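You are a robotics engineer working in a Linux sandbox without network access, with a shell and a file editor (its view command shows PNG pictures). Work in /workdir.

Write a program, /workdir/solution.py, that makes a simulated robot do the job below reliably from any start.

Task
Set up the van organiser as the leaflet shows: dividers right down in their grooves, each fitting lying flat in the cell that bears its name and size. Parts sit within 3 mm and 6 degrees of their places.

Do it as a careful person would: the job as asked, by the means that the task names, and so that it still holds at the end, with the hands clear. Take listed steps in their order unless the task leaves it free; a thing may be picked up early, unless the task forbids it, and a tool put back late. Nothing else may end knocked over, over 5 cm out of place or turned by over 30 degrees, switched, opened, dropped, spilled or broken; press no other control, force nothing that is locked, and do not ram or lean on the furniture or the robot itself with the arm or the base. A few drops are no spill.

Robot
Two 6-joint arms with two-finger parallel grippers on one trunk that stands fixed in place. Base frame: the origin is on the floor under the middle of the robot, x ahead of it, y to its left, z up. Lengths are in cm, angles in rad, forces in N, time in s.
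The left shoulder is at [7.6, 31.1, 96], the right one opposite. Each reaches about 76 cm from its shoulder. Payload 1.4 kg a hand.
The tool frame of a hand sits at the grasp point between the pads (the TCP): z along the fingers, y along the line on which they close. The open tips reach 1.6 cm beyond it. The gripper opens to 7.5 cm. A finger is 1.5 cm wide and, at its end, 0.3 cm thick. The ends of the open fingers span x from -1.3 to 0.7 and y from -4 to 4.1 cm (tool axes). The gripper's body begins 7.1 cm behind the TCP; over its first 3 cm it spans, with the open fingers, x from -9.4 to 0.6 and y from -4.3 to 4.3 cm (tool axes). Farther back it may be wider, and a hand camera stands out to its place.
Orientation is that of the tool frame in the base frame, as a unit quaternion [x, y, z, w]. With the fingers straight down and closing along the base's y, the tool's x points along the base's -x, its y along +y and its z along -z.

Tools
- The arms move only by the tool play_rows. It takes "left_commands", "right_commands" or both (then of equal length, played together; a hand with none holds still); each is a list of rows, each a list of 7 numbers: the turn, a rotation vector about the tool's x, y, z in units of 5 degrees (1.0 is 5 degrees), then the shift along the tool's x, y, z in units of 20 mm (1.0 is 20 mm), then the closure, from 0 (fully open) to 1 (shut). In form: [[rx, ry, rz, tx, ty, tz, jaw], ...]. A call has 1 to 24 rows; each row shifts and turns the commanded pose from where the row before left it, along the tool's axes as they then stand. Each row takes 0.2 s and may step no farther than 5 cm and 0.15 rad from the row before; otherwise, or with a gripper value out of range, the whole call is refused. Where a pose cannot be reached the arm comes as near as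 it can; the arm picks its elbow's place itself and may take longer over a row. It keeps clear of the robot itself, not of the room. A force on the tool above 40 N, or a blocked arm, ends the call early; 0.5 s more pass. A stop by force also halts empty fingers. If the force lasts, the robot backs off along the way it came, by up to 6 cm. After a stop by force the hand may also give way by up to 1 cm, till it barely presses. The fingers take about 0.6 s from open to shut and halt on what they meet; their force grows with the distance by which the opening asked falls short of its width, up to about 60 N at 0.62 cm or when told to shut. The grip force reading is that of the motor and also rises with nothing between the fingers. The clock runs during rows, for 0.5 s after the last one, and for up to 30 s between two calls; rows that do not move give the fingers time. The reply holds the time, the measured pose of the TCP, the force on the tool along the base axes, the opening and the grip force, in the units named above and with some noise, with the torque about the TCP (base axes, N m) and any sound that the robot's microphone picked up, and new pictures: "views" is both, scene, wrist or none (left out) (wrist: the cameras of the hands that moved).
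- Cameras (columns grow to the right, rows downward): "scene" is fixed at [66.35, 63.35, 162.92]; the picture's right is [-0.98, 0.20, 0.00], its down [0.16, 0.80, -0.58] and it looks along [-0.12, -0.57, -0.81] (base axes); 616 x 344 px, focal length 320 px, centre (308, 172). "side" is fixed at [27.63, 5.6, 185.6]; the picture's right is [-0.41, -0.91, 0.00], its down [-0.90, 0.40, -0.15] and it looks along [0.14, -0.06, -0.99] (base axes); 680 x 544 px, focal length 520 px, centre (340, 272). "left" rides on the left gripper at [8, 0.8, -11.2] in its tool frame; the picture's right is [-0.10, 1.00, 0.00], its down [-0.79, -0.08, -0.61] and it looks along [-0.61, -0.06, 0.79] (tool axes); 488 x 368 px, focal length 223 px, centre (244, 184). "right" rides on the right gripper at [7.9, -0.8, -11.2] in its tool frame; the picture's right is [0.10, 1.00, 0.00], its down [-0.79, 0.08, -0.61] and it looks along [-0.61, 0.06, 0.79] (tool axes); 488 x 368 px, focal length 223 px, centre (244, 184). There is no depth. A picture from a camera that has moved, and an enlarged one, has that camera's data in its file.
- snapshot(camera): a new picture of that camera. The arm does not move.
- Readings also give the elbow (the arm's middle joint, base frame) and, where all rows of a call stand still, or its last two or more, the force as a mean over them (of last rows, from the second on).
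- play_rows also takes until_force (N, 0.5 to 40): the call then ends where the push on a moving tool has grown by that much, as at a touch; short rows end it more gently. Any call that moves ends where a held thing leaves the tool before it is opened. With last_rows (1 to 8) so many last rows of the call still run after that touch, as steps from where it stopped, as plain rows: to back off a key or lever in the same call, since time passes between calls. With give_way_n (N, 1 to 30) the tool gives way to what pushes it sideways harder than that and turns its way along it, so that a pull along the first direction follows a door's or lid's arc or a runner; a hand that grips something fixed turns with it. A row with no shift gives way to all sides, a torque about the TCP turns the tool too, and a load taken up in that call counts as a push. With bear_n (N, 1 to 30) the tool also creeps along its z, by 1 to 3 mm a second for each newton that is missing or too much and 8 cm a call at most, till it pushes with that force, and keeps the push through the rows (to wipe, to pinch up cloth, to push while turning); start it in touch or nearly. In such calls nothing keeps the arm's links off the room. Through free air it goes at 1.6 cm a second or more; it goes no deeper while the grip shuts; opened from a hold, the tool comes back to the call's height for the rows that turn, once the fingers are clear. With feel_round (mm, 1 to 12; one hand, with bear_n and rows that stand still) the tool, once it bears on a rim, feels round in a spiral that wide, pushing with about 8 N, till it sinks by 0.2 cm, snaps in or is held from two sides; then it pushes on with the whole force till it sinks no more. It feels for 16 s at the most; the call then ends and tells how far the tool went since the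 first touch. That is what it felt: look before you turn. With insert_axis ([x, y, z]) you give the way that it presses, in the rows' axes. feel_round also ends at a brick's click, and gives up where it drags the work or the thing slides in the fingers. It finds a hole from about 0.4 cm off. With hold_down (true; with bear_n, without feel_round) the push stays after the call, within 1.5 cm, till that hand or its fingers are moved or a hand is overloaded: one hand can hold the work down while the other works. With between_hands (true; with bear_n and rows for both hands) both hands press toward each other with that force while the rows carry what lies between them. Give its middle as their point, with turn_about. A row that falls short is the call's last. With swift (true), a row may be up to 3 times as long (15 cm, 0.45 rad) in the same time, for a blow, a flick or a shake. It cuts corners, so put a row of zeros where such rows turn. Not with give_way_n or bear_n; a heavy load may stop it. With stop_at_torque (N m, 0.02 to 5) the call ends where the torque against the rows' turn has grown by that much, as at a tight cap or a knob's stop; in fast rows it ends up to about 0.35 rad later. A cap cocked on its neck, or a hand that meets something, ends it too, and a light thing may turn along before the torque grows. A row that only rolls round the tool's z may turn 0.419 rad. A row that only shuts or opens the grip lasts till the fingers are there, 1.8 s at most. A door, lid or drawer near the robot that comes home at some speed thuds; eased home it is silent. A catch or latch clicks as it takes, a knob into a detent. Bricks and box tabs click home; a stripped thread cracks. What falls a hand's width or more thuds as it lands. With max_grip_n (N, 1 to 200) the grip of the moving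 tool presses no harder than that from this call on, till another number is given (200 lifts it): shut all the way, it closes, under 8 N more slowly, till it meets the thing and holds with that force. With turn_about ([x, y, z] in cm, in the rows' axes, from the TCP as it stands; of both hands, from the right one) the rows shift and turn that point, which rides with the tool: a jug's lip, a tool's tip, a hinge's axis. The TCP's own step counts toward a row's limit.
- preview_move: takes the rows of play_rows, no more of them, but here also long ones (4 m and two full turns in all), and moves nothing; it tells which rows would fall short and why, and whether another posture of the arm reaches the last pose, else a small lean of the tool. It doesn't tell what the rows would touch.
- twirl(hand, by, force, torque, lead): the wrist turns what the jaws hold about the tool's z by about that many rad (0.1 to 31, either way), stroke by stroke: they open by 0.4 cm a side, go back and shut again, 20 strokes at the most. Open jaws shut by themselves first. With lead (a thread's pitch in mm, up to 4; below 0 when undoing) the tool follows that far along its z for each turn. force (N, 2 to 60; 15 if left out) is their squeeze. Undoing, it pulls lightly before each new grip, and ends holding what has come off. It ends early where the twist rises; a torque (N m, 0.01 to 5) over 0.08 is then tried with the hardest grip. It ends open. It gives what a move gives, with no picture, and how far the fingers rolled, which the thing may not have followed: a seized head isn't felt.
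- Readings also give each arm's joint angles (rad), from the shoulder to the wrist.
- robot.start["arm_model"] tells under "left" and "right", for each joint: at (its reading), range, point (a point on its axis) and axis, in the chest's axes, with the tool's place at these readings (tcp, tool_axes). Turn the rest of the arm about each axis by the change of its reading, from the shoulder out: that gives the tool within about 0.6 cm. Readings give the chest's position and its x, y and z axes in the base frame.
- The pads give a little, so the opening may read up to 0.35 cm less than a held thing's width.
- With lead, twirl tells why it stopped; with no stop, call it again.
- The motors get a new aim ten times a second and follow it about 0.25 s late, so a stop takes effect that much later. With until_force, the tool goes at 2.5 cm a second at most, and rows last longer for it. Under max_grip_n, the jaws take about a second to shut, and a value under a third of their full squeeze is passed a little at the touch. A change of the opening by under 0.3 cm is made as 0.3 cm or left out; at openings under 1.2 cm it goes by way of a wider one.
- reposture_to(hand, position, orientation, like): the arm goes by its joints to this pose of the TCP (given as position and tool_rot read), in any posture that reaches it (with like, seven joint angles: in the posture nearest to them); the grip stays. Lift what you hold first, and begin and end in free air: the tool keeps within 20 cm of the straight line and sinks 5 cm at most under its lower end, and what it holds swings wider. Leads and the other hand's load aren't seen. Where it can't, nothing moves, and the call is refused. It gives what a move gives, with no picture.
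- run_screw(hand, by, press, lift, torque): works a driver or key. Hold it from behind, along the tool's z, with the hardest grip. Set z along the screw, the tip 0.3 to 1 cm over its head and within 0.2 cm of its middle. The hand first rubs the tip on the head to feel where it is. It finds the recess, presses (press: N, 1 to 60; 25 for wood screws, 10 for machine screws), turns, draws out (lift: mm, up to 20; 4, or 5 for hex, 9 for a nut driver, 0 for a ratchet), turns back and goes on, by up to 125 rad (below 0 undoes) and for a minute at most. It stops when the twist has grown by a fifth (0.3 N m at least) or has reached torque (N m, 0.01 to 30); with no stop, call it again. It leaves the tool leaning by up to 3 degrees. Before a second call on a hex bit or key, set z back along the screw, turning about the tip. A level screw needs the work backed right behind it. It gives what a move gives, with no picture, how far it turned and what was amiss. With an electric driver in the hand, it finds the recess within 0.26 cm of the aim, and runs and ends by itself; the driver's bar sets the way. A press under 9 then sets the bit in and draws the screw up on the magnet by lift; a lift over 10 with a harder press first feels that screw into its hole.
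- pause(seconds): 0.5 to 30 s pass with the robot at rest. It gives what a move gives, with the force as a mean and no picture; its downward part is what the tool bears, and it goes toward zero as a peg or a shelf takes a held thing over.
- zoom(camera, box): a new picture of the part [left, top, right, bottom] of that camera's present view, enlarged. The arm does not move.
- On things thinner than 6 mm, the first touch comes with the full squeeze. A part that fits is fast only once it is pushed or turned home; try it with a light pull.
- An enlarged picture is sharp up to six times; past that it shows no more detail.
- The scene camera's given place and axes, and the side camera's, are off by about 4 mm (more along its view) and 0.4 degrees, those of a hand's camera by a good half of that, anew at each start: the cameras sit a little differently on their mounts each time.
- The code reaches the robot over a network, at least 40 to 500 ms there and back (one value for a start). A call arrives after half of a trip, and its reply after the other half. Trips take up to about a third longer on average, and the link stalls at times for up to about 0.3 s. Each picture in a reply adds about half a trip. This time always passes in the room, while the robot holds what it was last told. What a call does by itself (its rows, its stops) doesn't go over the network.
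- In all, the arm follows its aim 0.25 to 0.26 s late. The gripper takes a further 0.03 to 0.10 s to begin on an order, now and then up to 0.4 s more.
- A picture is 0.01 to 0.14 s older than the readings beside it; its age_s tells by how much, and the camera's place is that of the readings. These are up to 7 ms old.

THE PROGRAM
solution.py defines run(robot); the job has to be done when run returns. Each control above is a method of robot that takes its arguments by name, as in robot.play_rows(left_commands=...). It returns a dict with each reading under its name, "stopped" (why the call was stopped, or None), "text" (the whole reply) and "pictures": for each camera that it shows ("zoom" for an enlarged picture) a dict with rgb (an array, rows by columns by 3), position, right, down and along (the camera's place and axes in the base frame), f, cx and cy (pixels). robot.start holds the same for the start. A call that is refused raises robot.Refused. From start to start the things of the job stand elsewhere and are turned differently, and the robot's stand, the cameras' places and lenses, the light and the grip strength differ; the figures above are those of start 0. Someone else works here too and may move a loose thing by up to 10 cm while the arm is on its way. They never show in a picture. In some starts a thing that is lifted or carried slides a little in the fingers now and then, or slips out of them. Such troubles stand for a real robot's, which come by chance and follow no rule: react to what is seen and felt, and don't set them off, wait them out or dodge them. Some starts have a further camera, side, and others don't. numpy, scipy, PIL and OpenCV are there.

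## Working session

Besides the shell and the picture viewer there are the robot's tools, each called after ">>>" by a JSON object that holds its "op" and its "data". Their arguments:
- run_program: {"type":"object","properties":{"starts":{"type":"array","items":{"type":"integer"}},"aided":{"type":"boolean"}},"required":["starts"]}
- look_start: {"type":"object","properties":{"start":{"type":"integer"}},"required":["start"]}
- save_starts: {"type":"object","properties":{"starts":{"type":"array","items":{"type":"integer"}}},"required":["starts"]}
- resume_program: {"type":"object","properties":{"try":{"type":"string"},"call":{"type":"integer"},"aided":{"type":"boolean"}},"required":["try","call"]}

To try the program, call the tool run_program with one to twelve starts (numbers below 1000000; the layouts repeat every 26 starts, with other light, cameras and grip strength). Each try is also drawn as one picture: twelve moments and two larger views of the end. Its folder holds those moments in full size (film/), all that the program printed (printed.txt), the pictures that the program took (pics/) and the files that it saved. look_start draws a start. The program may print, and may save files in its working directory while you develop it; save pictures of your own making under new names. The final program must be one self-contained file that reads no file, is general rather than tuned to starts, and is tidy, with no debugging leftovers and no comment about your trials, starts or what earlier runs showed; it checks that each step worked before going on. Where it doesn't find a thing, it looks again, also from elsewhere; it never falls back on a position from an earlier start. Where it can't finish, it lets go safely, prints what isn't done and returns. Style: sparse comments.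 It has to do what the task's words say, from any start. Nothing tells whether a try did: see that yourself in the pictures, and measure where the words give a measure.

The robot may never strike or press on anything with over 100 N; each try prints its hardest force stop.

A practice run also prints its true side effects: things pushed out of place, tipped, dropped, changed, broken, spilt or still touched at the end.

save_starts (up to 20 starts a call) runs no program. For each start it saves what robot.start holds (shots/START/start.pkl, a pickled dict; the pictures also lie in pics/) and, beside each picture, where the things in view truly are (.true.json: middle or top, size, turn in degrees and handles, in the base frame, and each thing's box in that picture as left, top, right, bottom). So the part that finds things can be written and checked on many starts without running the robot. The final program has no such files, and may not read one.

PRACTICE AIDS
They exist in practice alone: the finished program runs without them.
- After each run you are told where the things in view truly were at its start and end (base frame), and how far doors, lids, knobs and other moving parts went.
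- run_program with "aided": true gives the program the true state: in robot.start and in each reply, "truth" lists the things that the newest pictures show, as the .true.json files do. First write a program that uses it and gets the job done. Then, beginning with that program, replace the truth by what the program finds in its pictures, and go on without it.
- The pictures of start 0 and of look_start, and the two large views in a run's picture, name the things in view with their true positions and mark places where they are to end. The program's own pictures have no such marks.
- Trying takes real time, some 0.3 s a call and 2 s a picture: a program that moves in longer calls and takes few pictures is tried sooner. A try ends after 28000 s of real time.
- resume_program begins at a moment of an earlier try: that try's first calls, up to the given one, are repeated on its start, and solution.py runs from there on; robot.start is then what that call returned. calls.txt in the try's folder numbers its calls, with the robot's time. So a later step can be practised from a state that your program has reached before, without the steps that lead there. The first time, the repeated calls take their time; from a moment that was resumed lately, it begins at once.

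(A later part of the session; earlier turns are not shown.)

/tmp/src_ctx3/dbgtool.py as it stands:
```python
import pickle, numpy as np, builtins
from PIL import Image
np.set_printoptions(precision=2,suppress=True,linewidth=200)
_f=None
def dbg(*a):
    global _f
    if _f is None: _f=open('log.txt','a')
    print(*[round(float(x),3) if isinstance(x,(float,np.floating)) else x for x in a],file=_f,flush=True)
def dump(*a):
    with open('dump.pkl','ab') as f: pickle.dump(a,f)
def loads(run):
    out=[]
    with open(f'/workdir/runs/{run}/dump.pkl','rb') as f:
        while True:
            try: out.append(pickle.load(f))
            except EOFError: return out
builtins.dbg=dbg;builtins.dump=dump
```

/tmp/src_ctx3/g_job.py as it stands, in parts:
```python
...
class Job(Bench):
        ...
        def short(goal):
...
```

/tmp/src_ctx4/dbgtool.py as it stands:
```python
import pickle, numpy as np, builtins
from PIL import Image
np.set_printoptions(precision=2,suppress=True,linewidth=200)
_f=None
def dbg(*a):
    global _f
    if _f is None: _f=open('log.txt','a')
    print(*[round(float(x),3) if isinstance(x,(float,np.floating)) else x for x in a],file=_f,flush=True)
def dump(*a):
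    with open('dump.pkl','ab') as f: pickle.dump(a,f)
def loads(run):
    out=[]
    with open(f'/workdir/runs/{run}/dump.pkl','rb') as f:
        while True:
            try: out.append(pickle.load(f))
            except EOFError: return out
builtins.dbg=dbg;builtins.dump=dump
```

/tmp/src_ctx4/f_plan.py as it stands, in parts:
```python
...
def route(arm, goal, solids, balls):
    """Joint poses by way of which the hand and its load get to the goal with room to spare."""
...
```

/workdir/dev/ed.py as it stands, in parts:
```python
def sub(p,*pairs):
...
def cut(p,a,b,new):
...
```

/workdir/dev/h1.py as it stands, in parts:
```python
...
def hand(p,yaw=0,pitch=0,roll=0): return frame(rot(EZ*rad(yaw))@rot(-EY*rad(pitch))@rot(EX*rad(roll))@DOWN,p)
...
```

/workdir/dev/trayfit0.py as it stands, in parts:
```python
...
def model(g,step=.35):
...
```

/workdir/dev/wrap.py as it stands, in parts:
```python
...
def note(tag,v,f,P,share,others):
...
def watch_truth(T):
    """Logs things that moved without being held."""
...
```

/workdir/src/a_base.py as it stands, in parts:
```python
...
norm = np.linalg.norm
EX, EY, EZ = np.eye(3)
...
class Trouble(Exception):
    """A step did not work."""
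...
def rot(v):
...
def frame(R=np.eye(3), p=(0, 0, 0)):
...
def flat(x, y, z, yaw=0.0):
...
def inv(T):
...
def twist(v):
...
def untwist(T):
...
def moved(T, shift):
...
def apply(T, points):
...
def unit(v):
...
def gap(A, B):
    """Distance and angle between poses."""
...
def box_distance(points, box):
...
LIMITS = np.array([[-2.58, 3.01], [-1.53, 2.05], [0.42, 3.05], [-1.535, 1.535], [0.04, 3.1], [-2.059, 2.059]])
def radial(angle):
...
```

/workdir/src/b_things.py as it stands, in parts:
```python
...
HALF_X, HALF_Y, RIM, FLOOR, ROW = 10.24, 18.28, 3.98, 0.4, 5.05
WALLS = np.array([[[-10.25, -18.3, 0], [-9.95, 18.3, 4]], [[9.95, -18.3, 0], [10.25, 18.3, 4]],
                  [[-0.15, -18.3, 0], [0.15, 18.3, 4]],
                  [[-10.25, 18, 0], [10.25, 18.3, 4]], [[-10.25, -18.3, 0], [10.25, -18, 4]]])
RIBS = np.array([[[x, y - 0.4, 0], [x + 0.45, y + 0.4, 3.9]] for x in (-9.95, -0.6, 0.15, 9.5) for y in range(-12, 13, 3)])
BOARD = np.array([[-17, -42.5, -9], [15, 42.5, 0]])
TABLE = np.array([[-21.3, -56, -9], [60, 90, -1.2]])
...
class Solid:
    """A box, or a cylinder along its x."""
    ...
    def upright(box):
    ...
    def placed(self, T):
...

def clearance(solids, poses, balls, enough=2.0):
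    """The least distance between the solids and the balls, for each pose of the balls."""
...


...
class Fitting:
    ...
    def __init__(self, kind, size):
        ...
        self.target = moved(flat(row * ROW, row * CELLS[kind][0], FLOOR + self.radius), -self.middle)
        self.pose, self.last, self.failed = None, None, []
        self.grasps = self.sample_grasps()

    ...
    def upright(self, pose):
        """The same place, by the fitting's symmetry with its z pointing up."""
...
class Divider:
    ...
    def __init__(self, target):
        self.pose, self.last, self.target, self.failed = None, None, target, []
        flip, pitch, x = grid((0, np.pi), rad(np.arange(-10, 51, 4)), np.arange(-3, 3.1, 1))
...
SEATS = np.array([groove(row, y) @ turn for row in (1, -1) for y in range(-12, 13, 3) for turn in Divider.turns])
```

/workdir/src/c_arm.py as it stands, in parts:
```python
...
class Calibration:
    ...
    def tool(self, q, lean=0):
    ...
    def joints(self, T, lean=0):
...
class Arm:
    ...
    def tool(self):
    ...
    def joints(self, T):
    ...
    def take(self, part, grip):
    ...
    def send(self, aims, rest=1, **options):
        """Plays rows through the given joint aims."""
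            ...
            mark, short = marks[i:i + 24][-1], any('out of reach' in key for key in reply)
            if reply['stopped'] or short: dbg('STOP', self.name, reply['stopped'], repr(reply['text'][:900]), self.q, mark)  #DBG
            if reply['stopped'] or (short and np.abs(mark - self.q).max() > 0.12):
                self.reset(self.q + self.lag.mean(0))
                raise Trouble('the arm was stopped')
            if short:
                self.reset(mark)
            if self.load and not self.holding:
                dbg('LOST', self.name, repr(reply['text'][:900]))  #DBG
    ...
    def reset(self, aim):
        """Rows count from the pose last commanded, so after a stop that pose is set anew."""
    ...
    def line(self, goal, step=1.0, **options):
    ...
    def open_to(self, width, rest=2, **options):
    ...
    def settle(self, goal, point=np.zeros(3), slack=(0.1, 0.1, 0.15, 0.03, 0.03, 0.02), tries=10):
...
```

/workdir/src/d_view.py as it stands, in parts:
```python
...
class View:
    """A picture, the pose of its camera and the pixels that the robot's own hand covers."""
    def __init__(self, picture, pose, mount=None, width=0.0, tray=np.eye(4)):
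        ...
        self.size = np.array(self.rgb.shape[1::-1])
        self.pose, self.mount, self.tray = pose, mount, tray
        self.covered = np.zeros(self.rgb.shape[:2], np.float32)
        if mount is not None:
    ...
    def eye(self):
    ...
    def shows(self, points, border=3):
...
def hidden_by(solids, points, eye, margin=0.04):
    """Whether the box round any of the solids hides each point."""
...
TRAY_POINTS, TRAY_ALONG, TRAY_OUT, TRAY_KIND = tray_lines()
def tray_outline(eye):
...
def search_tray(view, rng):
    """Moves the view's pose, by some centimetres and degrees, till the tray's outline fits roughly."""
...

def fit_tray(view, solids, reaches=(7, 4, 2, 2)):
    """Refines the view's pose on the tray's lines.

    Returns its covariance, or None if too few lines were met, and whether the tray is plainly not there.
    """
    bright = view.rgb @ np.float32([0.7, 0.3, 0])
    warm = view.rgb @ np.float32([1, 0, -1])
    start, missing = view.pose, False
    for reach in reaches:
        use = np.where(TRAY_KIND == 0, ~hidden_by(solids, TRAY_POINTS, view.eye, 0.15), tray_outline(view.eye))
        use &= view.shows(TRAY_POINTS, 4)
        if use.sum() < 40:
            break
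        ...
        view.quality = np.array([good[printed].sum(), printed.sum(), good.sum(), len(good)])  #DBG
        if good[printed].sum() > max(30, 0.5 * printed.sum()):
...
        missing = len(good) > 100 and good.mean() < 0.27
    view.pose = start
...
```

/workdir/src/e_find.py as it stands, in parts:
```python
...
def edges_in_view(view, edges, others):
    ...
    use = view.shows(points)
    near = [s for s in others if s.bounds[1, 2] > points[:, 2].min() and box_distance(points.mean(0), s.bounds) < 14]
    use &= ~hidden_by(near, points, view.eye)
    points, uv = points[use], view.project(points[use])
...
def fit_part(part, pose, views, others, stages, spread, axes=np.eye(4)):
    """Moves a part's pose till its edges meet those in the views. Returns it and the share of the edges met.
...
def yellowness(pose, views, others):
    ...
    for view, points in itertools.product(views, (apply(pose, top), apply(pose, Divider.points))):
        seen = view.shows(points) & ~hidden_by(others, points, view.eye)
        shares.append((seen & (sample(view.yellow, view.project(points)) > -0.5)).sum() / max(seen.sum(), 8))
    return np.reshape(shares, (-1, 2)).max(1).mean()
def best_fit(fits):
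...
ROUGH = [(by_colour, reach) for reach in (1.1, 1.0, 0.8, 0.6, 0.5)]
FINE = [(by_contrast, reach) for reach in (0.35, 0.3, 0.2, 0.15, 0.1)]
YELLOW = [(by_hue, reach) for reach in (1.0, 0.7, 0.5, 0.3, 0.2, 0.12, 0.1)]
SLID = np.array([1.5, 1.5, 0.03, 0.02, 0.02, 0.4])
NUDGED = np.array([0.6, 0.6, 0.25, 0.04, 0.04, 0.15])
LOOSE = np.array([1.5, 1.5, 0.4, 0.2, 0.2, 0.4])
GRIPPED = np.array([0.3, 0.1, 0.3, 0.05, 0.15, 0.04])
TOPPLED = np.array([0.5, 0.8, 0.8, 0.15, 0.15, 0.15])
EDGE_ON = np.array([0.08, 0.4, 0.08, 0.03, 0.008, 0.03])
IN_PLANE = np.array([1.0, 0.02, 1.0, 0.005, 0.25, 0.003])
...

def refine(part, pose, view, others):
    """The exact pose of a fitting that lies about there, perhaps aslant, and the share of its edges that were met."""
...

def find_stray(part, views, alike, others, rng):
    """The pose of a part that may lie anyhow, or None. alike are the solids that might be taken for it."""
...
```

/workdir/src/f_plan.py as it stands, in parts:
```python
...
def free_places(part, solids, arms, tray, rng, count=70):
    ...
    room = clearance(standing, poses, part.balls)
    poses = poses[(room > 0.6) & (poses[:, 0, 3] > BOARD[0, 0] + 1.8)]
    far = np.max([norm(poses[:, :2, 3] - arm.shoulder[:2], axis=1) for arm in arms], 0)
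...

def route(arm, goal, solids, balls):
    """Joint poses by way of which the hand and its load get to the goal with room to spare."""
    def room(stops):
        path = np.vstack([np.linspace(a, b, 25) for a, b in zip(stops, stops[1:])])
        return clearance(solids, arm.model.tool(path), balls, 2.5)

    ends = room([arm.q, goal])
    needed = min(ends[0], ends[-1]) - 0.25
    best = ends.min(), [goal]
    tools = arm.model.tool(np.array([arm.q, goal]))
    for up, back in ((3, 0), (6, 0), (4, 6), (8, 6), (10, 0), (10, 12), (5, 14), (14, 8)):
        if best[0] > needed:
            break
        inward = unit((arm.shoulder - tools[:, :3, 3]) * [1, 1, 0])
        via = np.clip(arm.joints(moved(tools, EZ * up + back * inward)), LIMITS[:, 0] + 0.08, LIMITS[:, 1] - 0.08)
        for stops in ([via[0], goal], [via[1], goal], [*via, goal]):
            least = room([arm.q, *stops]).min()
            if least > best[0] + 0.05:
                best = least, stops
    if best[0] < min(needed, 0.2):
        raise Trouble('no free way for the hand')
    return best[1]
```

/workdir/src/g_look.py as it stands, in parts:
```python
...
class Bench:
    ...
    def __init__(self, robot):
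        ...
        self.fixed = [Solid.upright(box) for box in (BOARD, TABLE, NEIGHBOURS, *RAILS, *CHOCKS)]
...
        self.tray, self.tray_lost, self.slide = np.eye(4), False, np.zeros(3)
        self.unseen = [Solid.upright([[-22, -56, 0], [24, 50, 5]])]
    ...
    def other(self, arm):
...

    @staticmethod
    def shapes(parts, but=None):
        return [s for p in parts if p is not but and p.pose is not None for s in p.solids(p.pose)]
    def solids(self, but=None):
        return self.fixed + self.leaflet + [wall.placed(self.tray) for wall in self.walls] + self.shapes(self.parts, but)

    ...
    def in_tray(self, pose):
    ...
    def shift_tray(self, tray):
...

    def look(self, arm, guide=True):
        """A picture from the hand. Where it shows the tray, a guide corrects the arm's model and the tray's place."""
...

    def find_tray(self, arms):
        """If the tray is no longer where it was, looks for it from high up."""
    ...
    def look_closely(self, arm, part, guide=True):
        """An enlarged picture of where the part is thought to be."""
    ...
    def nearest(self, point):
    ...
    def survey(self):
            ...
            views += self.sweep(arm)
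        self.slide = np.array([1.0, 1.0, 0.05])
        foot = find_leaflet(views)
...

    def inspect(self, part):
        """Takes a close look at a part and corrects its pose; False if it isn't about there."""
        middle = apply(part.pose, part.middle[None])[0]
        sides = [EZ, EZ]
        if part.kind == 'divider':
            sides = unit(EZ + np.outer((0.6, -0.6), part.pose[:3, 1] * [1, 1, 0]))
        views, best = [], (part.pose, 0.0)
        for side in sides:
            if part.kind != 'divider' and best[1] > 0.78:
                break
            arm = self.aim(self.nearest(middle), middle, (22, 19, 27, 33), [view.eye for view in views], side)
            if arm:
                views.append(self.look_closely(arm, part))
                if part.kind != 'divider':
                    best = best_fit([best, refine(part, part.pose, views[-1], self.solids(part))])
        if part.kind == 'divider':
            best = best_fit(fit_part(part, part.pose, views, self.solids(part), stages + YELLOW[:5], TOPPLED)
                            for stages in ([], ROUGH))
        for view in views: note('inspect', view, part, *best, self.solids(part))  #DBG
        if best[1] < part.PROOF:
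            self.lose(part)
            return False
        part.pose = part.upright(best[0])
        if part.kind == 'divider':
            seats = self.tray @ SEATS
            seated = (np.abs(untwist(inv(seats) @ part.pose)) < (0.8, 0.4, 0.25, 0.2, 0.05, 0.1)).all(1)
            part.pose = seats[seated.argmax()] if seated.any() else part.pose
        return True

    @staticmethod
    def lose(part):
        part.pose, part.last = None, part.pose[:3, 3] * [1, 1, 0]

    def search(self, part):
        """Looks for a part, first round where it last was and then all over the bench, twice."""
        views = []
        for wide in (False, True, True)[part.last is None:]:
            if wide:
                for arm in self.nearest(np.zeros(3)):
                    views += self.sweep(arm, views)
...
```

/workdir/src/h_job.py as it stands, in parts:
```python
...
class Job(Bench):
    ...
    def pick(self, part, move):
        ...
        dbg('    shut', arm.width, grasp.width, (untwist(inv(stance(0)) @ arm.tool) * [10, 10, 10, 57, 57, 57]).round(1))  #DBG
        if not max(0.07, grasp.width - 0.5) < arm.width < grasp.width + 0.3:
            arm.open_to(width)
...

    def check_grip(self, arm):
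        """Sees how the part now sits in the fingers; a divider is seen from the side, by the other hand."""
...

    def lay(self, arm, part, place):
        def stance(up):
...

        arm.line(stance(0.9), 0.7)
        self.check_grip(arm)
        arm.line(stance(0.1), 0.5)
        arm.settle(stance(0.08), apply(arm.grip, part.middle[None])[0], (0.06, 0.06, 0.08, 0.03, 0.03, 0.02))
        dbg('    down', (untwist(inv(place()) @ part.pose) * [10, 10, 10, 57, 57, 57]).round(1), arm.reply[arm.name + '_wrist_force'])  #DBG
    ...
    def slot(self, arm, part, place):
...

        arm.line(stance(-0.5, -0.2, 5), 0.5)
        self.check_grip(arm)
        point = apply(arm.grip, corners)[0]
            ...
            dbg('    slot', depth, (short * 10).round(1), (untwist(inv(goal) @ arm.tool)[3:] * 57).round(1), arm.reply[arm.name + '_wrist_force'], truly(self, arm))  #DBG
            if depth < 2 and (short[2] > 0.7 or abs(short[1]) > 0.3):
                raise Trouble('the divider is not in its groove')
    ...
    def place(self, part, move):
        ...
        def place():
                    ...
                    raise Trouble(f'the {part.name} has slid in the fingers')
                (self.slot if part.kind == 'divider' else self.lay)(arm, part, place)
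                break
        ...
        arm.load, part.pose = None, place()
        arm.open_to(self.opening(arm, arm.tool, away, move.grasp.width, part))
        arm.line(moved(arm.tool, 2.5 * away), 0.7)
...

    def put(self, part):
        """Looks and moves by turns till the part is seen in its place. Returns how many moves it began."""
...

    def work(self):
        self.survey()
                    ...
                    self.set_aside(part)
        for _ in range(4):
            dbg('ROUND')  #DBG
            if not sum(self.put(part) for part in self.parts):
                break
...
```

View /workdir/view/a.png

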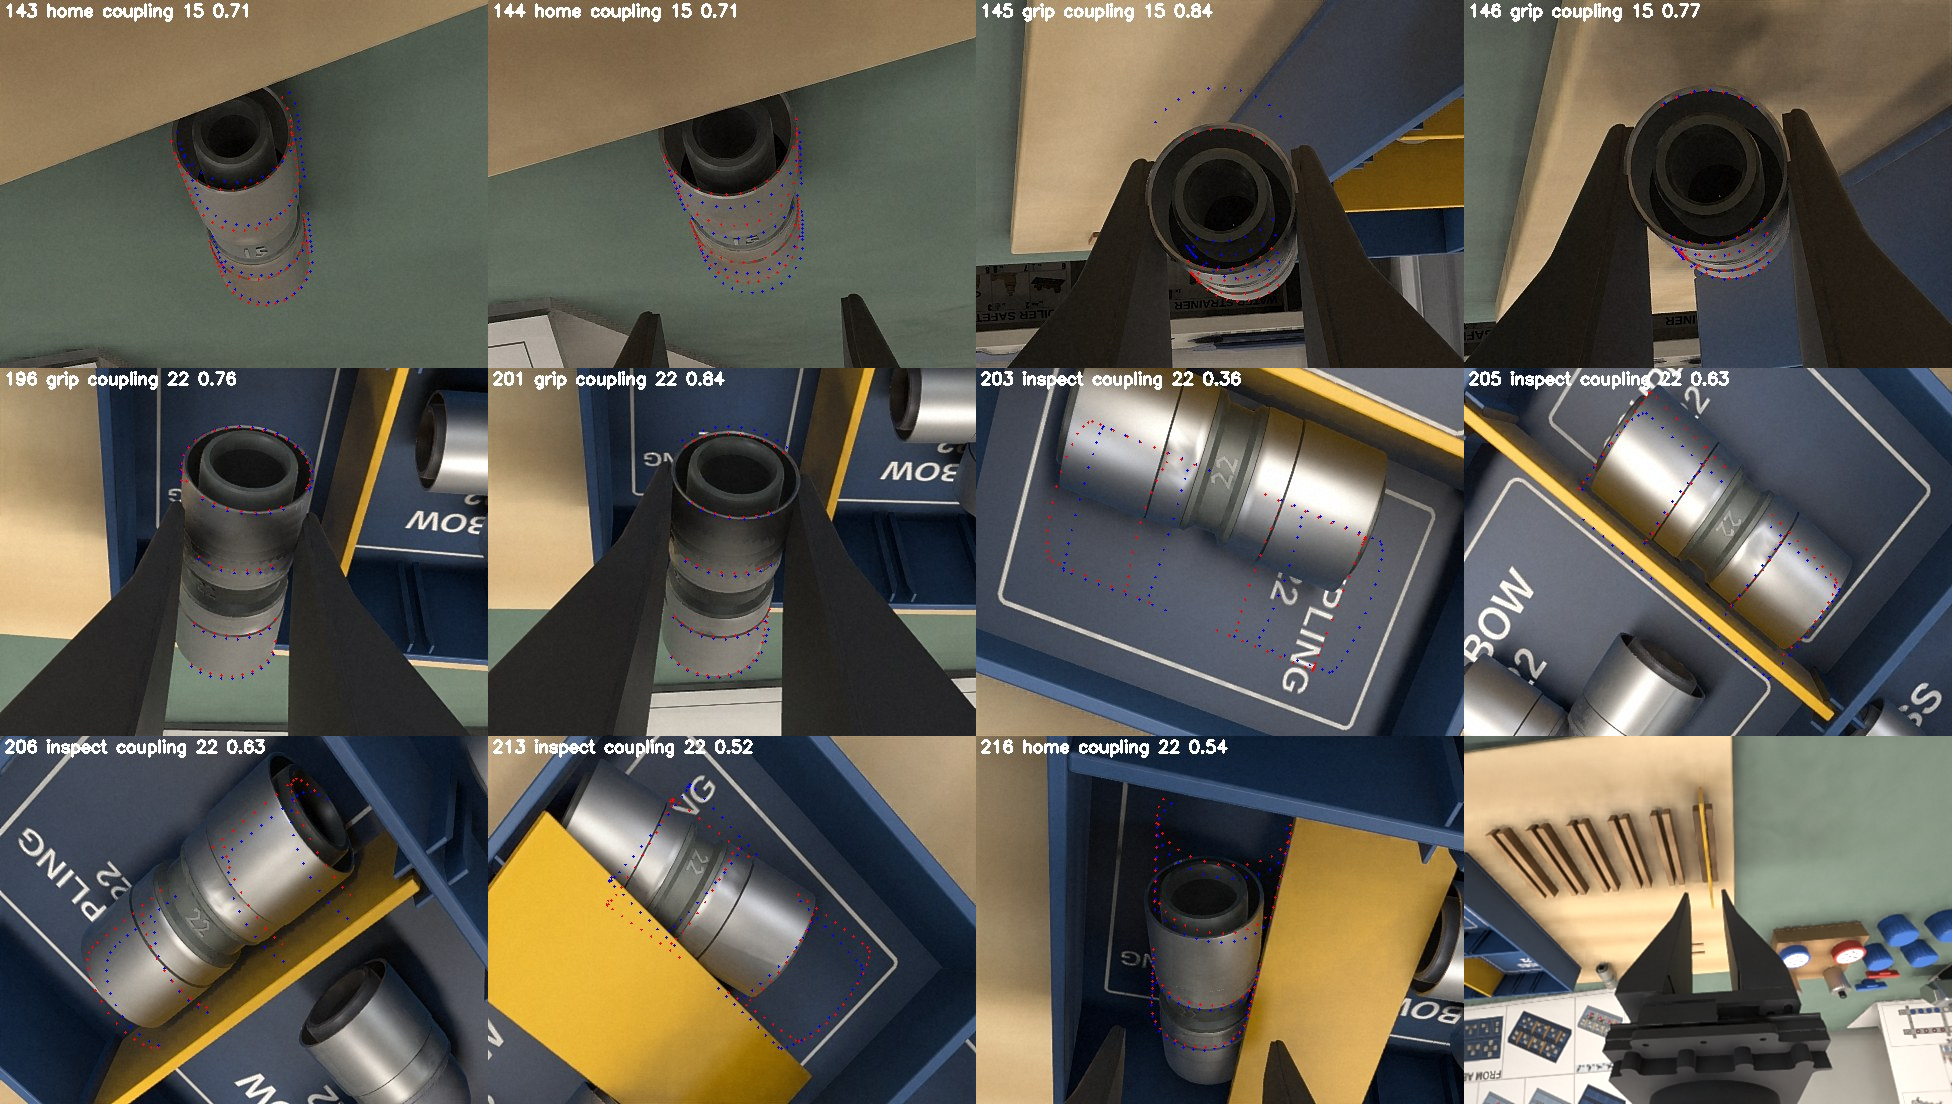

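```bash
cd /workdir/dev; python3 - <<'EOF'
from ed import *
# arm
cut('c_arm.py',"            if reply['stopped'] or (short and","            if self.load and not self.holding:",'''            if reply['stopped'] or short:
                self.reset(self.q + self.lag.mean(0))
                if reply['stopped'] or (len(rows) > rest and np.abs(mark - self.q).max() > 0.1):
                    raise Trouble('the arm was stopped')
''')
sub('c_arm.py',"""            return True
        J = (miss[0]""","""            return True
        if norm(miss[0, :3] * slack[:3]) > 1.2 or norm(miss[0, 3:] * slack[3:]) > 0.1:
            raise Trouble('the hand met something')
        J = (miss[0]""")
# tray fit
sub('b_things.py',"""def clearance(""","""TRAY = [Solid.upright(box) for box in (*WALLS, *RIBS, [[-10, -18, 0], [10, 18, FLOOR]])]


def clearance(""",
"self.pose, self.last, self.failed = None, None, []","self.pose, self.last, self.eyes, self.failed = None, None, [], []",
"self.pose, self.last, self.target, self.failed = None, None, target, []","self.pose, self.last, self.eyes, self.failed, self.target = None, None, [], [], target")
sub('d_view.py',"""        use = np.where(TRAY_KIND == 0, ~hidden_by(solids, TRAY_POINTS, view.eye, 0.15), tray_outline(view.eye))
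        use &= view.shows(TRAY_POINTS, 4)
""","""        use = np.where(TRAY_KIND == 0, ~hidden_by(TRAY[:-1], TRAY_POINTS, view.eye, 0.15), tray_outline(view.eye))
        use &= view.shows(TRAY_POINTS, 4) & ~hidden_by(solids, TRAY_POINTS + 0.05 * EZ, view.eye, 0.15)
""",
"""        if good[printed].sum() > max(30, 0.5 * printed.sum()):
            return np.linalg.inv(H) * weight.sum() / 30 * 0.2 ** 2 + np.diag([0.01] * 3 + [0.0005] * 3) ** 2, False
""","""        if good[printed].sum() > max(30, 0.5 * printed.sum()) or (partly and good.sum() > max(45, 0.75 * len(good))):
            return 0.6 * np.linalg.inv(H) + np.diag([0.01] * 3 + [0.0005] * 3) ** 2, False
""",
"def fit_tray(view, solids, reaches=(7, 4, 2, 2)):","def fit_tray(view, solids, partly=False):",
"for reach in reaches:","for reach in (7, 4, 2, 2):",
"""    Returns its covariance, or None if too few lines were met, and whether the tray is plainly not there.
""","""    Returns its covariance, or None if too few lines were met, and whether the tray is plainly not there.
    With partly, its outline alone will do.
""")
sub('g_look.py',"        self.walls = [Solid.upright(box) for box in (*WALLS, *RIBS, [[-10, -18, 0], [10, 18, FLOOR]])]\n","",
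"for wall in self.walls]","for wall in TRAY]",
"self.slide = np.array([1.0, 1.0, 0.05])","self.slide = np.array([0.1, 0.1, 0.005])")
cut('g_look.py',"    def look(self, arm, guide","    def find_tray",'''    def sight(self, arm, picture):
        """The camera's pose on the tray, from the picture, and its covariance, which is None if the tray isn't seen."""
        back, sure = inv(self.tray), len(arm.model.sights) >= 4
        guess = back @ arm.tool @ arm.model.mount
        view = View(picture, guess, arm.model.mount, arm.width)
        solids = [solid.placed(back) for solid in self.shapes(self.parts) + self.other(arm).solids()]
        dump('look', arm.name, arm.q, arm.lean, arm.width, picture, solids, guess, arm.reply.get('truth'), self.slide, arm.model.base0, arm.model.mount0, bool(arm.load))  #DBG
        covariance, missing = fit_tray(view, solids, sure and not self.tray_lost) if arm.model.sights else (None, False)
        for _ in range(3 * (missing or self.tray_lost or not sure)):
            if covariance is None:
                view.pose = guess
                search_tray(view, self.rng)
                covariance, _ = fit_tray(view, solids)
                lifted = np.abs(apply(guess @ inv(view.pose), WALLS[:, 0])[:, 2]).max() > 1.5
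                covariance = None if lifted and sure else covariance
        self.tray_lost = covariance is None and (self.tray_lost or (missing and sure))
        dbg('      look', arm.name, 'no tray' if covariance is None else ((view.pose @ inv(guess) @ back @ arm.tool)[:3, 3] - (back @ arm.tool)[:3, 3]) * 10, getattr(view, 'quality', ''), 'MISSING' * int(missing))  #DBG
        return view.pose, covariance

    def learn(self, arm, camera, covariance):
        """Shares the error of the camera's expected pose between the arm's model and the tray's place."""
        G = untwist(inv(camera) @ twist(np.eye(6)[[0, 1, 5]] * 1e-4) @ camera).T * 1e4
        miss = untwist(inv(self.tray @ camera) @ arm.tool @ arm.model.mount)
        wide, doubt = np.diag([2, 2, 0.1]) ** 2, np.diag([0.15] * 3 + [0.004] * 3) ** 2
        x, y, yaw = wide @ G.T @ np.linalg.solve(covariance + doubt + G @ wide @ G.T, miss)
        if self.slide.any() and (np.hypot(x, y) > 0.6 or abs(yaw) > 0.025):
            dbg('SHOVED', x, y, yaw)  #DBG
            self.shift_tray(self.tray @ flat(x, y, 0, yaw))
        G = G * self.slide
        x, y, yaw = self.slide * (G.T @ arm.model.learn(arm.q, arm.lean, self.tray @ camera, covariance + G @ G.T))
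        self.shift_tray(self.tray @ flat(x, y, 0, yaw))

    def look(self, arm, guide=True):
        """A picture from the hand. Only a guide corrects what is known; else the picture is posed by the tray."""
        arm.send([], 1, views='wrist')
        picture = arm.reply['pictures'][arm.name]
        camera, covariance = self.sight(arm, picture)
        if guide and covariance is not None:
            self.learn(arm, camera, covariance)
        pose = arm.tool @ arm.model.mount if guide else self.tray @ camera
        view = View(picture, pose, arm.model.mount, arm.width, self.tray)
        view.picture = picture; view.truth = arm.reply.get('truth'); view.width = arm.width; watch_truth(view.truth)  #DBG
        return view

''')
cut('g_look.py',"    def inspect(self, part):","    @staticmethod\n    def lose",'''    def inspect(self, part):
        """Takes a close look at a part and corrects its pose; False if it isn't about there."""
        pose, share = (self.inspect_divider if part.kind == 'divider' else self.inspect_fitting)(part)
        if share < part.PROOF:
            self.lose(part)
        else:
            part.pose = part.upright(pose)
        return part.pose is not None

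    def view_of(self, part, side=EZ):
        """A list with a close view of the part, from elsewhere than the last ones; empty if none can be had."""
        middle = apply(part.pose, part.middle[None])[0]
        arm = self.aim(self.nearest(middle), middle, (22, 19, 27, 33), part.eyes[-2:], side)
        views = [self.look_closely(arm, part)] if arm else []
        part.eyes += [view.eye for view in views]
        return views

    def inspect_fitting(self, part):
        best = part.pose, 0.0
        for _ in range(3):
            for view in self.view_of(part) if best[1] < 0.78 else ():
                fit = refine(part, part.pose, view, self.solids(part), self.tray)
                note('inspect', view, part, *fit, self.solids(part))  #DBG
                best = best_fit([best, fit])
                part.pose = best[0] if best[1] > part.PROOF else part.pose
        return best

    def inspect_divider(self, part):
        """Seen from both sides. A divider that is about in a groove and about down is right in it."""
        views = [view for way in (0.6, -0.6) for view in self.view_of(part, unit(EZ + way * part.pose[:3, 1] * [1, 1, 0]))]
        for view in views * int(self.in_tray(part.pose)):
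            view.pose = self.tray @ inv(view.tray) @ view.pose
        others, seats = self.solids(part), self.tray @ SEATS
        pose, share = best_fit(fit_part(part, part.pose, views, others, s + YELLOW[:5], TOPPLED) for s in ([], ROUGH))
        for view in views: note('inspect', view, part, pose, share, others)  #DBG
        seated = (np.abs(untwist(inv(seats) @ pose)) < (0.8, 0.4, 0.25, 0.2, 0.05, 0.1)).all(1)
        return seats[seated.argmax()] if seated.any() else pose, share

''')
cut('e_find.py',"def refine(","def find_stray",'''def refine(part, pose, view, others, tray):
    """The exact pose of a fitting that lies about there, perhaps aslant, and the share of its edges that were met."""
    def fit(start, stages=ROUGH[2:] + FINE, spread=LOOSE):
        return fit_part(part, start, [view], others, stages, spread)

    best = fit(pose)
    middle = apply(pose, part.middle[None])[0]
    for axis in radial(np.arange(6) * np.pi / 3)[0]:
        if best[1] < 0.78:
            tilted = frame(rot(axis * 0.35), middle + 0.3 * EZ * (middle[2] < 0.7)) @ flat(*-middle) @ pose
            beside = laid_flat(part, moved(pose, 1.3 * axis), tray)
            best = best_fit([best, fit(tilted), fit(beside, ROUGH[1:] + FINE, SLID)])
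    best = best_fit([best, fit(best[0], FINE)])
    level = laid_flat(part, best[0], tray)
    if abs(level[2, 3] - best[0][2, 3]) < 0.5 and gap(level, part.upright(best[0]))[1] < 0.08:
        lying = fit(level, FINE, LYING)
        return lying if lying[1] > best[1] - 0.08 else best
    return best


def laid_flat(part, pose, tray):
    """The pose of a fitting that lies flat on whatever is under it."""
    pose = part.upright(pose)
    middle = apply(pose, part.middle[None])[0]
    height = TABLE[1, 2] * (box_distance(middle[:2], BOARD[:, :2]) > 0)
    if (np.abs(apply(inv(tray), middle[None])[0, :2]) < (HALF_X, HALF_Y)).all():
        height = FLOOR
    return flat(*middle[:2], height + part.radius, np.arctan2(pose[1, 0], pose[0, 0])) @ flat(*-part.middle)


''')
sub('e_find.py',"NUDGED = np.array([0.6, 0.6, 0.25, 0.04, 0.04, 0.15])","LYING = np.array([0.5, 0.5, 0.005, 0.001, 0.001, 0.1])\nNUDGED = np.array([0.6, 0.6, 0.06, 0.02, 0.02, 0.15])")
# routes
cut('f_plan.py',"def route(",None,'''def route(arm, goal, solids, balls):
    """Joint poses by way of which the hand and its load get to the goal, with the more room the farther from the ends."""
    def spare(stops):
        path = arm.model.tool(np.vstack([np.linspace(a, b, 40) for a, b in zip([arm.q, *stops], stops)]))
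        room = clearance(solids, path, balls, 2.5)
        way = np.r_[0, np.cumsum(norm(np.diff(path[:, :3, 3], axis=0), axis=1))]
        wanted = np.minimum(room[0] + 0.12 * way, room[-1] + 0.12 * (way[-1] - way)).clip(None, 2.5) - 0.25
        return (room - wanted).min() - 9 * (room.min() < min(room[0] - 0.25, room[-1] - 0.25, 0.3))

    best = spare([goal]), [goal]
    tools = arm.model.tool(np.array([arm.q, goal]))
    for up, back in ((3, 0), (6, 0), (4, 6), (8, 6), (10, 0), (10, 12), (5, 14), (14, 8)):
        if best[0] > 0:
            break
        inward = unit((arm.shoulder - tools[:, :3, 3]) * [1, 1, 0])
        via = np.clip(arm.joints(moved(tools, EZ * up + back * inward)), LIMITS[:, 0] + 0.08, LIMITS[:, 1] - 0.08)
        for stops in ([via[0], goal], [via[1], goal], [*via, goal]):
            least = spare(stops)
            if least > min(best[0] + 0.05, 0) and best[0] <= 0:
                best = least, stops
    if best[0] < -0.3: dbg('TIGHT route', best[0], tools[:, :3, 3].ravel())  #DBG
    if best[0] < -9:
        raise Trouble('no free way for the hand')
    return best[1]
''')
sub('f_plan.py',"poses = poses[(room > 0.6) & (poses[:, 0, 3] > BOARD[0, 0] + 1.8)]","poses = poses[(room > 0.6) & (poses[:, 0, 3] > BOARD[0, 0] + (6 if part.kind == 'coupling' else 1.8))]")

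sub('h_job.py',"if not max(0.07, grasp.width - 0.5) < arm.width < grasp.width + 0.3:","if not max(0.07, grasp.width - 0.5) < arm.width < grasp.width + (0.04 if grasp.width < 3 else 0.3):",
"arm.settle(stance(0.08),","arm.settle(stance(0.04),",
"""        arm.open_to(self.opening(arm, arm.tool, away""","""        if part.kind != 'divider':
            arm.open_to(arm.width + 0.4, rest=5)  # a gap so small that nothing rolls away
        arm.open_to(self.opening(arm, arm.tool, away""",
"""        if part.kind == 'divider':
            return norm(off) < 0.01
        return norm(off[:2]) < 0.3 * share and off[2] < 0.4 and gap""","""        return norm(off) < 0.3 * share and gap""",
"""                if part.kind == 'divider':
                    side = unit(EZ - 1.1 * arm.side * self.tray[:3, 1])
                    self.aim([self.other(arm)], place()[:3, 3] + 3.5 * EZ, (29, 33, 38, 25), side=side)
                self.check_grip(arm)
""","""                if part.kind == 'divider' or not self.check_grip(arm):
                    side = unit(EZ - 1.1 * arm.side * self.tray[:3, 1])
                    self.aim([self.other(arm)], part.pose[:3, 3] - 1.8 * EZ, (29, 33, 38, 25), side=side)
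                    self.check_from_side(arm)
""",
"""        arm.line(stance(0.9), 0.7)
        self.check_grip(arm)
""","""        arm.line(stance(0.9), 0.7)
        if not self.check_grip(arm) and careful:
            raise Trouble(f'the {part.name} has slid in the fingers')
""",
"def lay(self, arm, part, place):","def lay(self, arm, part, place, careful):",
"(self.slot if part.kind == 'divider' else self.lay)(arm, part, place)","self.slot(arm, part, place) if part.kind == 'divider' else self.lay(arm, part, place, attempt < 1)",
"""        arm.line(stance(-0.5, -0.2, 5), 0.5)
        self.check_grip(arm)""","""        arm.line(stance(-0.5, -0.2, 5), 0.5)
        self.check_from_side(arm)""",
"""        self.check_grip(arm)
        ends =""","""        self.check_from_side(arm)
        ends =""",
"abs(short[1]) > 0.3):","abs(short[1]) > 0.4):")
cut('h_job.py',"    def check_grip(","    def lay(",'''    def fit_held(self, arm, views, tries):
        """The first good fit of the held part by ever wider searches, or else the best."""
        part = arm.load
        pose, share, others = part.pose, 0.0, self.solids(part)
        for stages, spread in tries:
            if share < part.PROOF + 0.12:
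                fit = fit_part(part, part.pose, views, others, stages, spread, inv(arm.grip) @ flat(0, 0, 1.2))
                pose, share = fit if fit[1] > share + 0.1 else (pose, share)
        for view in views: note('grip', view, part, pose, share, others)  #DBG
        return pose, share

    def check_grip(self, arm):
        """Whether the hand's own camera shows the fitting about where it was in the fingers."""
        part = arm.load
        pose, share = self.fit_held(arm, [self.look_closely(arm, part)], [(FINE, GRIPPED / 2), (FINE, GRIPPED)])
        if share > part.PROOF:
            arm.take(part, inv(arm.tool) @ pose)
        return share > part.PROOF

    def check_from_side(self, arm):
        """Sees with the other hand how the part sits in the fingers."""
        part = arm.load
        if part.kind == 'divider':
            self.look(arm)
            views, tries = [], [(stages + YELLOW[2:], IN_PLANE) for stages in ([], ROUGH)]
        else:
            views, tries = [self.look_closely(arm, part)], [(FINE, GRIPPED), (ROUGH + FINE, 3 * GRIPPED), (2 * ROUGH + FINE, SWUNG)]
        views.append(self.look_closely(self.other(arm), part, guide=False))
        views[-1].screens = arm.solids()
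        pose, share = self.fit_held(arm, views, tries)
        if share > part.PROOF - 0.1:
            arm.take(part, inv(arm.tool) @ pose)

''')
sub('e_find.py',"TOPPLED =","SWUNG = np.array([1.2, 0.2, 1.2, 0.1, 0.6, 0.1])\nTOPPLED =",
"near = [s for s in others if s.bounds[1, 2] > points[:, 2].min() and box_distance(points.mean(0), s.bounds) < 14]\n    use &= ~hidden_by(near, points, view.eye)",
"near = [s for s in others if s.bounds[1, 2] > points[:, 2].min() and box_distance(points.mean(0), s.bounds) < 14]\n    use &= ~hidden_by(near + view.screens, points, view.eye)",
"~hidden_by(others, points, view.eye)\n        shares","~hidden_by(others + view.screens, points, view.eye)\n        shares")
sub('d_view.py',"self.pose, self.mount, self.tray = pose, mount, tray","self.pose, self.mount, self.tray = pose, mount, tray\n        self.screens = []  # solids that are in the way in this view alone")
cut('h_job.py',"    def put(self, part):","    def work(",'''    def is_done(self, part, share):
        """Whether a part is seen in its place. One that seems only just off gets a second look."""
        return any(self.locate(part) and self.in_place(part, share) for k in range(2) if k == 0 or self.in_place(part, 2.2))

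    def put(self, part, share):
        """Looks and moves by turns till the part is seen in its place. Returns how many moves it began."""
        for moves in range(9):
            try:
                if self.is_done(part, share if moves < 3 else 0.87) or part.pose is None or moves == 8:
                    dbg('DONE', part.name, moves, self.clock)  #DBG
                    break
                target = (self.tray @ part.target)[None]
                blocking = [other for other in self.parts if other is not part and not self.in_place(other)
                            and clearance(self.shapes([other]), target, part.balls)[0] < -0.1]
                self.set_aside(blocking[0]) if blocking else self.shift(part)
            except Trouble as trouble:
                dbg('TROUBLE', part.name, trouble)  #DBG
                self.let_go()
        return moves

''')
sub('h_job.py',"""        for _ in range(4):
            dbg('ROUND')  #DBG
            if not sum(self.put(part) for part in self.parts):""","""        for share in (0.7, 0.87, 0.87, 0.87):
            dbg('ROUND')  #DBG
            if not sum(self.put(part, share) for part in self.parts):""")
EOF
python3 -c "import wrap"; grep -n "walls" ../src/*.py; sed -n '/def place(self/,/def let_go/p' ../src/h_job.py
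```

```text
    def place(self, part, move):
        """Sets the held part down as planned or, if that won't work, wherever it can wait."""
        arm, spot, tray = move.arm, move.place, move.tray

        def place():
            return self.tray @ inv(tray) @ spot if self.in_tray(spot) else spot

        for attempt in range(7):
            try:
                self.find_tray([arm])
                if attempt > 3 or self.place_for_grip(arm, move.grasp, [place()]) is None:
                    spare = self.place_for_grip(arm, move.grasp, self.stages(part))
                    spot, tray = (spot, tray) if spare is None else (spare, self.tray)
                    self.use(arm)
                self.travel(arm, arm.joints(moved(place() @ inv(arm.grip), (LIFT + 0.3) * EZ)))
                if part.kind == 'divider' or not self.check_grip(arm):
                    side = unit(EZ - 1.1 * arm.side * self.tray[:3, 1])
                    self.aim([self.other(arm)], part.pose[:3, 3] - 1.8 * EZ, (29, 33, 38, 25), side=side)
                    self.check_from_side(arm)
                if self.place_for_grip(arm, move.grasp, [place()]) is None and attempt < 2:
                    raise Trouble(f'the {part.name} has slid in the fingers')
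                self.slot(arm, part, place) if part.kind == 'divider' else self.lay(arm, part, place, attempt < 1)
                break
            except Trouble as trouble:
                dbg('TROUBLE placing', part.name, trouble)  #DBG
                if not arm.holding:
                    raise trouble
                self.rise(arm)
        else:
            raise Trouble(f'the {part.name} could not be set down')
        away = place()[:3, :3] @ move.grasp.away
        arm.load, part.pose = None, place()
        if part.kind != 'divider':
            arm.open_to(arm.width + 0.4, rest=5)  # a gap so small that nothing rolls away
        arm.open_to(self.opening(arm, arm.tool, away, move.grasp.width, part))
        arm.line(moved(arm.tool, 2.5 * away), 0.7)
        self.rise(arm)

    def let_go(self):
```

```bash
cd /workdir; ls; wc -l src/*.py; cat solution.py; cat dev/wrap.py
```

```text
dev
pics
runs
shots
solution.py
src
start0
view
  143 src/a_base.py
  286 src/b_things.py
  238 src/c_arm.py
  258 src/d_view.py
   17 src/dbgtool.py
  322 src/e_find.py
  133 src/f_plan.py
  262 src/g_look.py
  303 src/h_job.py
 1962 total
import sys; sys.path[:0]=['/workdir/src','/workdir/dev']
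from wrap import *
import sys,builtins,os; sys.path[:0]=['/workdir/src','/workdir/dev']
from dbgtool import *
from h_job import *
S={'n':0,'o':None}
def tname(f): return 'yellow divider' if f.kind=='divider' else ('large ' if f.size==22 else 'small ')+f.kind
def terr(f,P,T):
    if not T or S['o'] is None: return ''
    m=apply(P,f.middle[None])[0];ts=[t for t in T if t['name']==tname(f)]
    if not ts: return 'not in truth'
    t=min(ts,key=lambda t:norm(np.array(t['centre'])-S['o']-m));c=m-(np.array(t['centre'])-S['o']);tr=[u for u in T if u['name']=='van organiser'];J=S['job'];w=''
    if tr and J.in_tray(P): dt=J.tray[:2,3]-(np.array(tr[0]['centre'])-S['o'])[:2];w=' tray %s %.1f/%.0f'%((dt*10).round(1),np.degrees(np.arctan2(J.tray[1,0],J.tray[0,0])),tr[0]['yaw']+90)
    per={'cross':90,'coupling':180,'divider':180}.get(f.kind,360)
    R=P[:3,:3]@rot(-EZ*np.pi/2*(f.kind in('tee','elbow','divider')))
    y=(np.degrees(np.arctan2(R[1,0],R[0,0]))-t['yaw']+per/2)%per-per/2
    return 'ERR %s yaw %.1f tilt %.0f/%s'%((c*10).round(1),y,np.degrees(abs(np.arcsin(P[2,0])) if f.kind=='coupling' else np.arccos(min(1,P[2,2]))),t['tilt'])+w
def note(tag,v,f,P,share,others):
    S['n']+=1;d=untwist(inv(f.pose)@P)*[10,10,10,57,57,57]
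    dbg('   ',S['n'],tag,f.name,'%.2f'%share,'d',d.round(1),terr(f,P,v.truth))
    im=v.rgb.copy()
    for Q,col in ((f.pose,(0,0,255)),(P,(255,0,0))):
        pts,uv,n,k=edges_in_view(v,f.edges(Q,v.eye),others)
        for u in uv: cv2.circle(im,tuple(int(x) for x in (u-.5)*8),7,col,-1,cv2.LINE_AA,3)
    cv2.putText(im,'%d %s %s %.2f'%(S['n'],tag,f.name,share),(4,16),0,.55,(255,255,255),2)
    os.makedirs('n',exist_ok=True);Image.fromarray(im.clip(0,255).astype(np.uint8)).save('n/%03d.jpg'%S['n'],quality=88)
    dump('note',v.picture,v.pose,v.mount,v.width,v.truth,S['n'],tag,f.name,f.pose,P,share,[(p.name,p.pose) for p in S['job'].parts if p is not f])
builtins.note=note
_i=Job.__init__
def init(self,robot):
    _i(self,robot);S['job']=self
    o=inv(self.arms[0].model.base0)[:3,3];S['o']=np.array([round((o[0]-1.3)/5)*5+1.3,round((o[1]-2)/5)*5+2,73.2])
    dv=[t for t in robot.start.get('truth',[]) if 'div' in t['name']]
    if dv: S['o'][0]=dv[0]['centre'][0]+8.5;S['o'][1]=min([(t['centre'][1]-y for t in dv[:1] for y in RACK_Y)][0],key=lambda y:abs(y-S['o'][1]))
    dbg('origin',S['o'],o)
Job.__init__=init
def truly(job,arm):
    T=arm.reply.get('truth')
    if not T or not arm.load: return ''
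    arm.carry();return terr(arm.load,arm.load.pose,T)
builtins.truly=truly

LAST={}
def watch_truth(T):
    """Logs things that moved without being held."""
    if not T: return
    J=S['job'];held=[tname(a.load) for a in J.arms if a.load]
    for name in {t['name'] for t in T}:
        ts=[t for t in T if t['name']==name]
        if 'div' in name: continue
        c=np.array(ts[0]['centre'])
        if name in LAST and name not in held and norm(c-LAST[name][0])>0.35 and not LAST[name][1]: dbg('MOVED',name,LAST[name][0]-S['o'],'->',c-S['o'],ts[0].get('tilt'),ts[0].get('yaw'))
        LAST[name]=c,name in held
builtins.watch_truth=watch_truth
import h_job
h_job.PATIENCE=3400
_d=builtins.dbg
def dbg2(*a):
    _d(*a)
    if str(a[0]).startswith('TROUBLE'):
        S['t']=S.get('t',0)+1
        if S['t']>10: h_job.PATIENCE=0
builtins.dbg=dbg2
```

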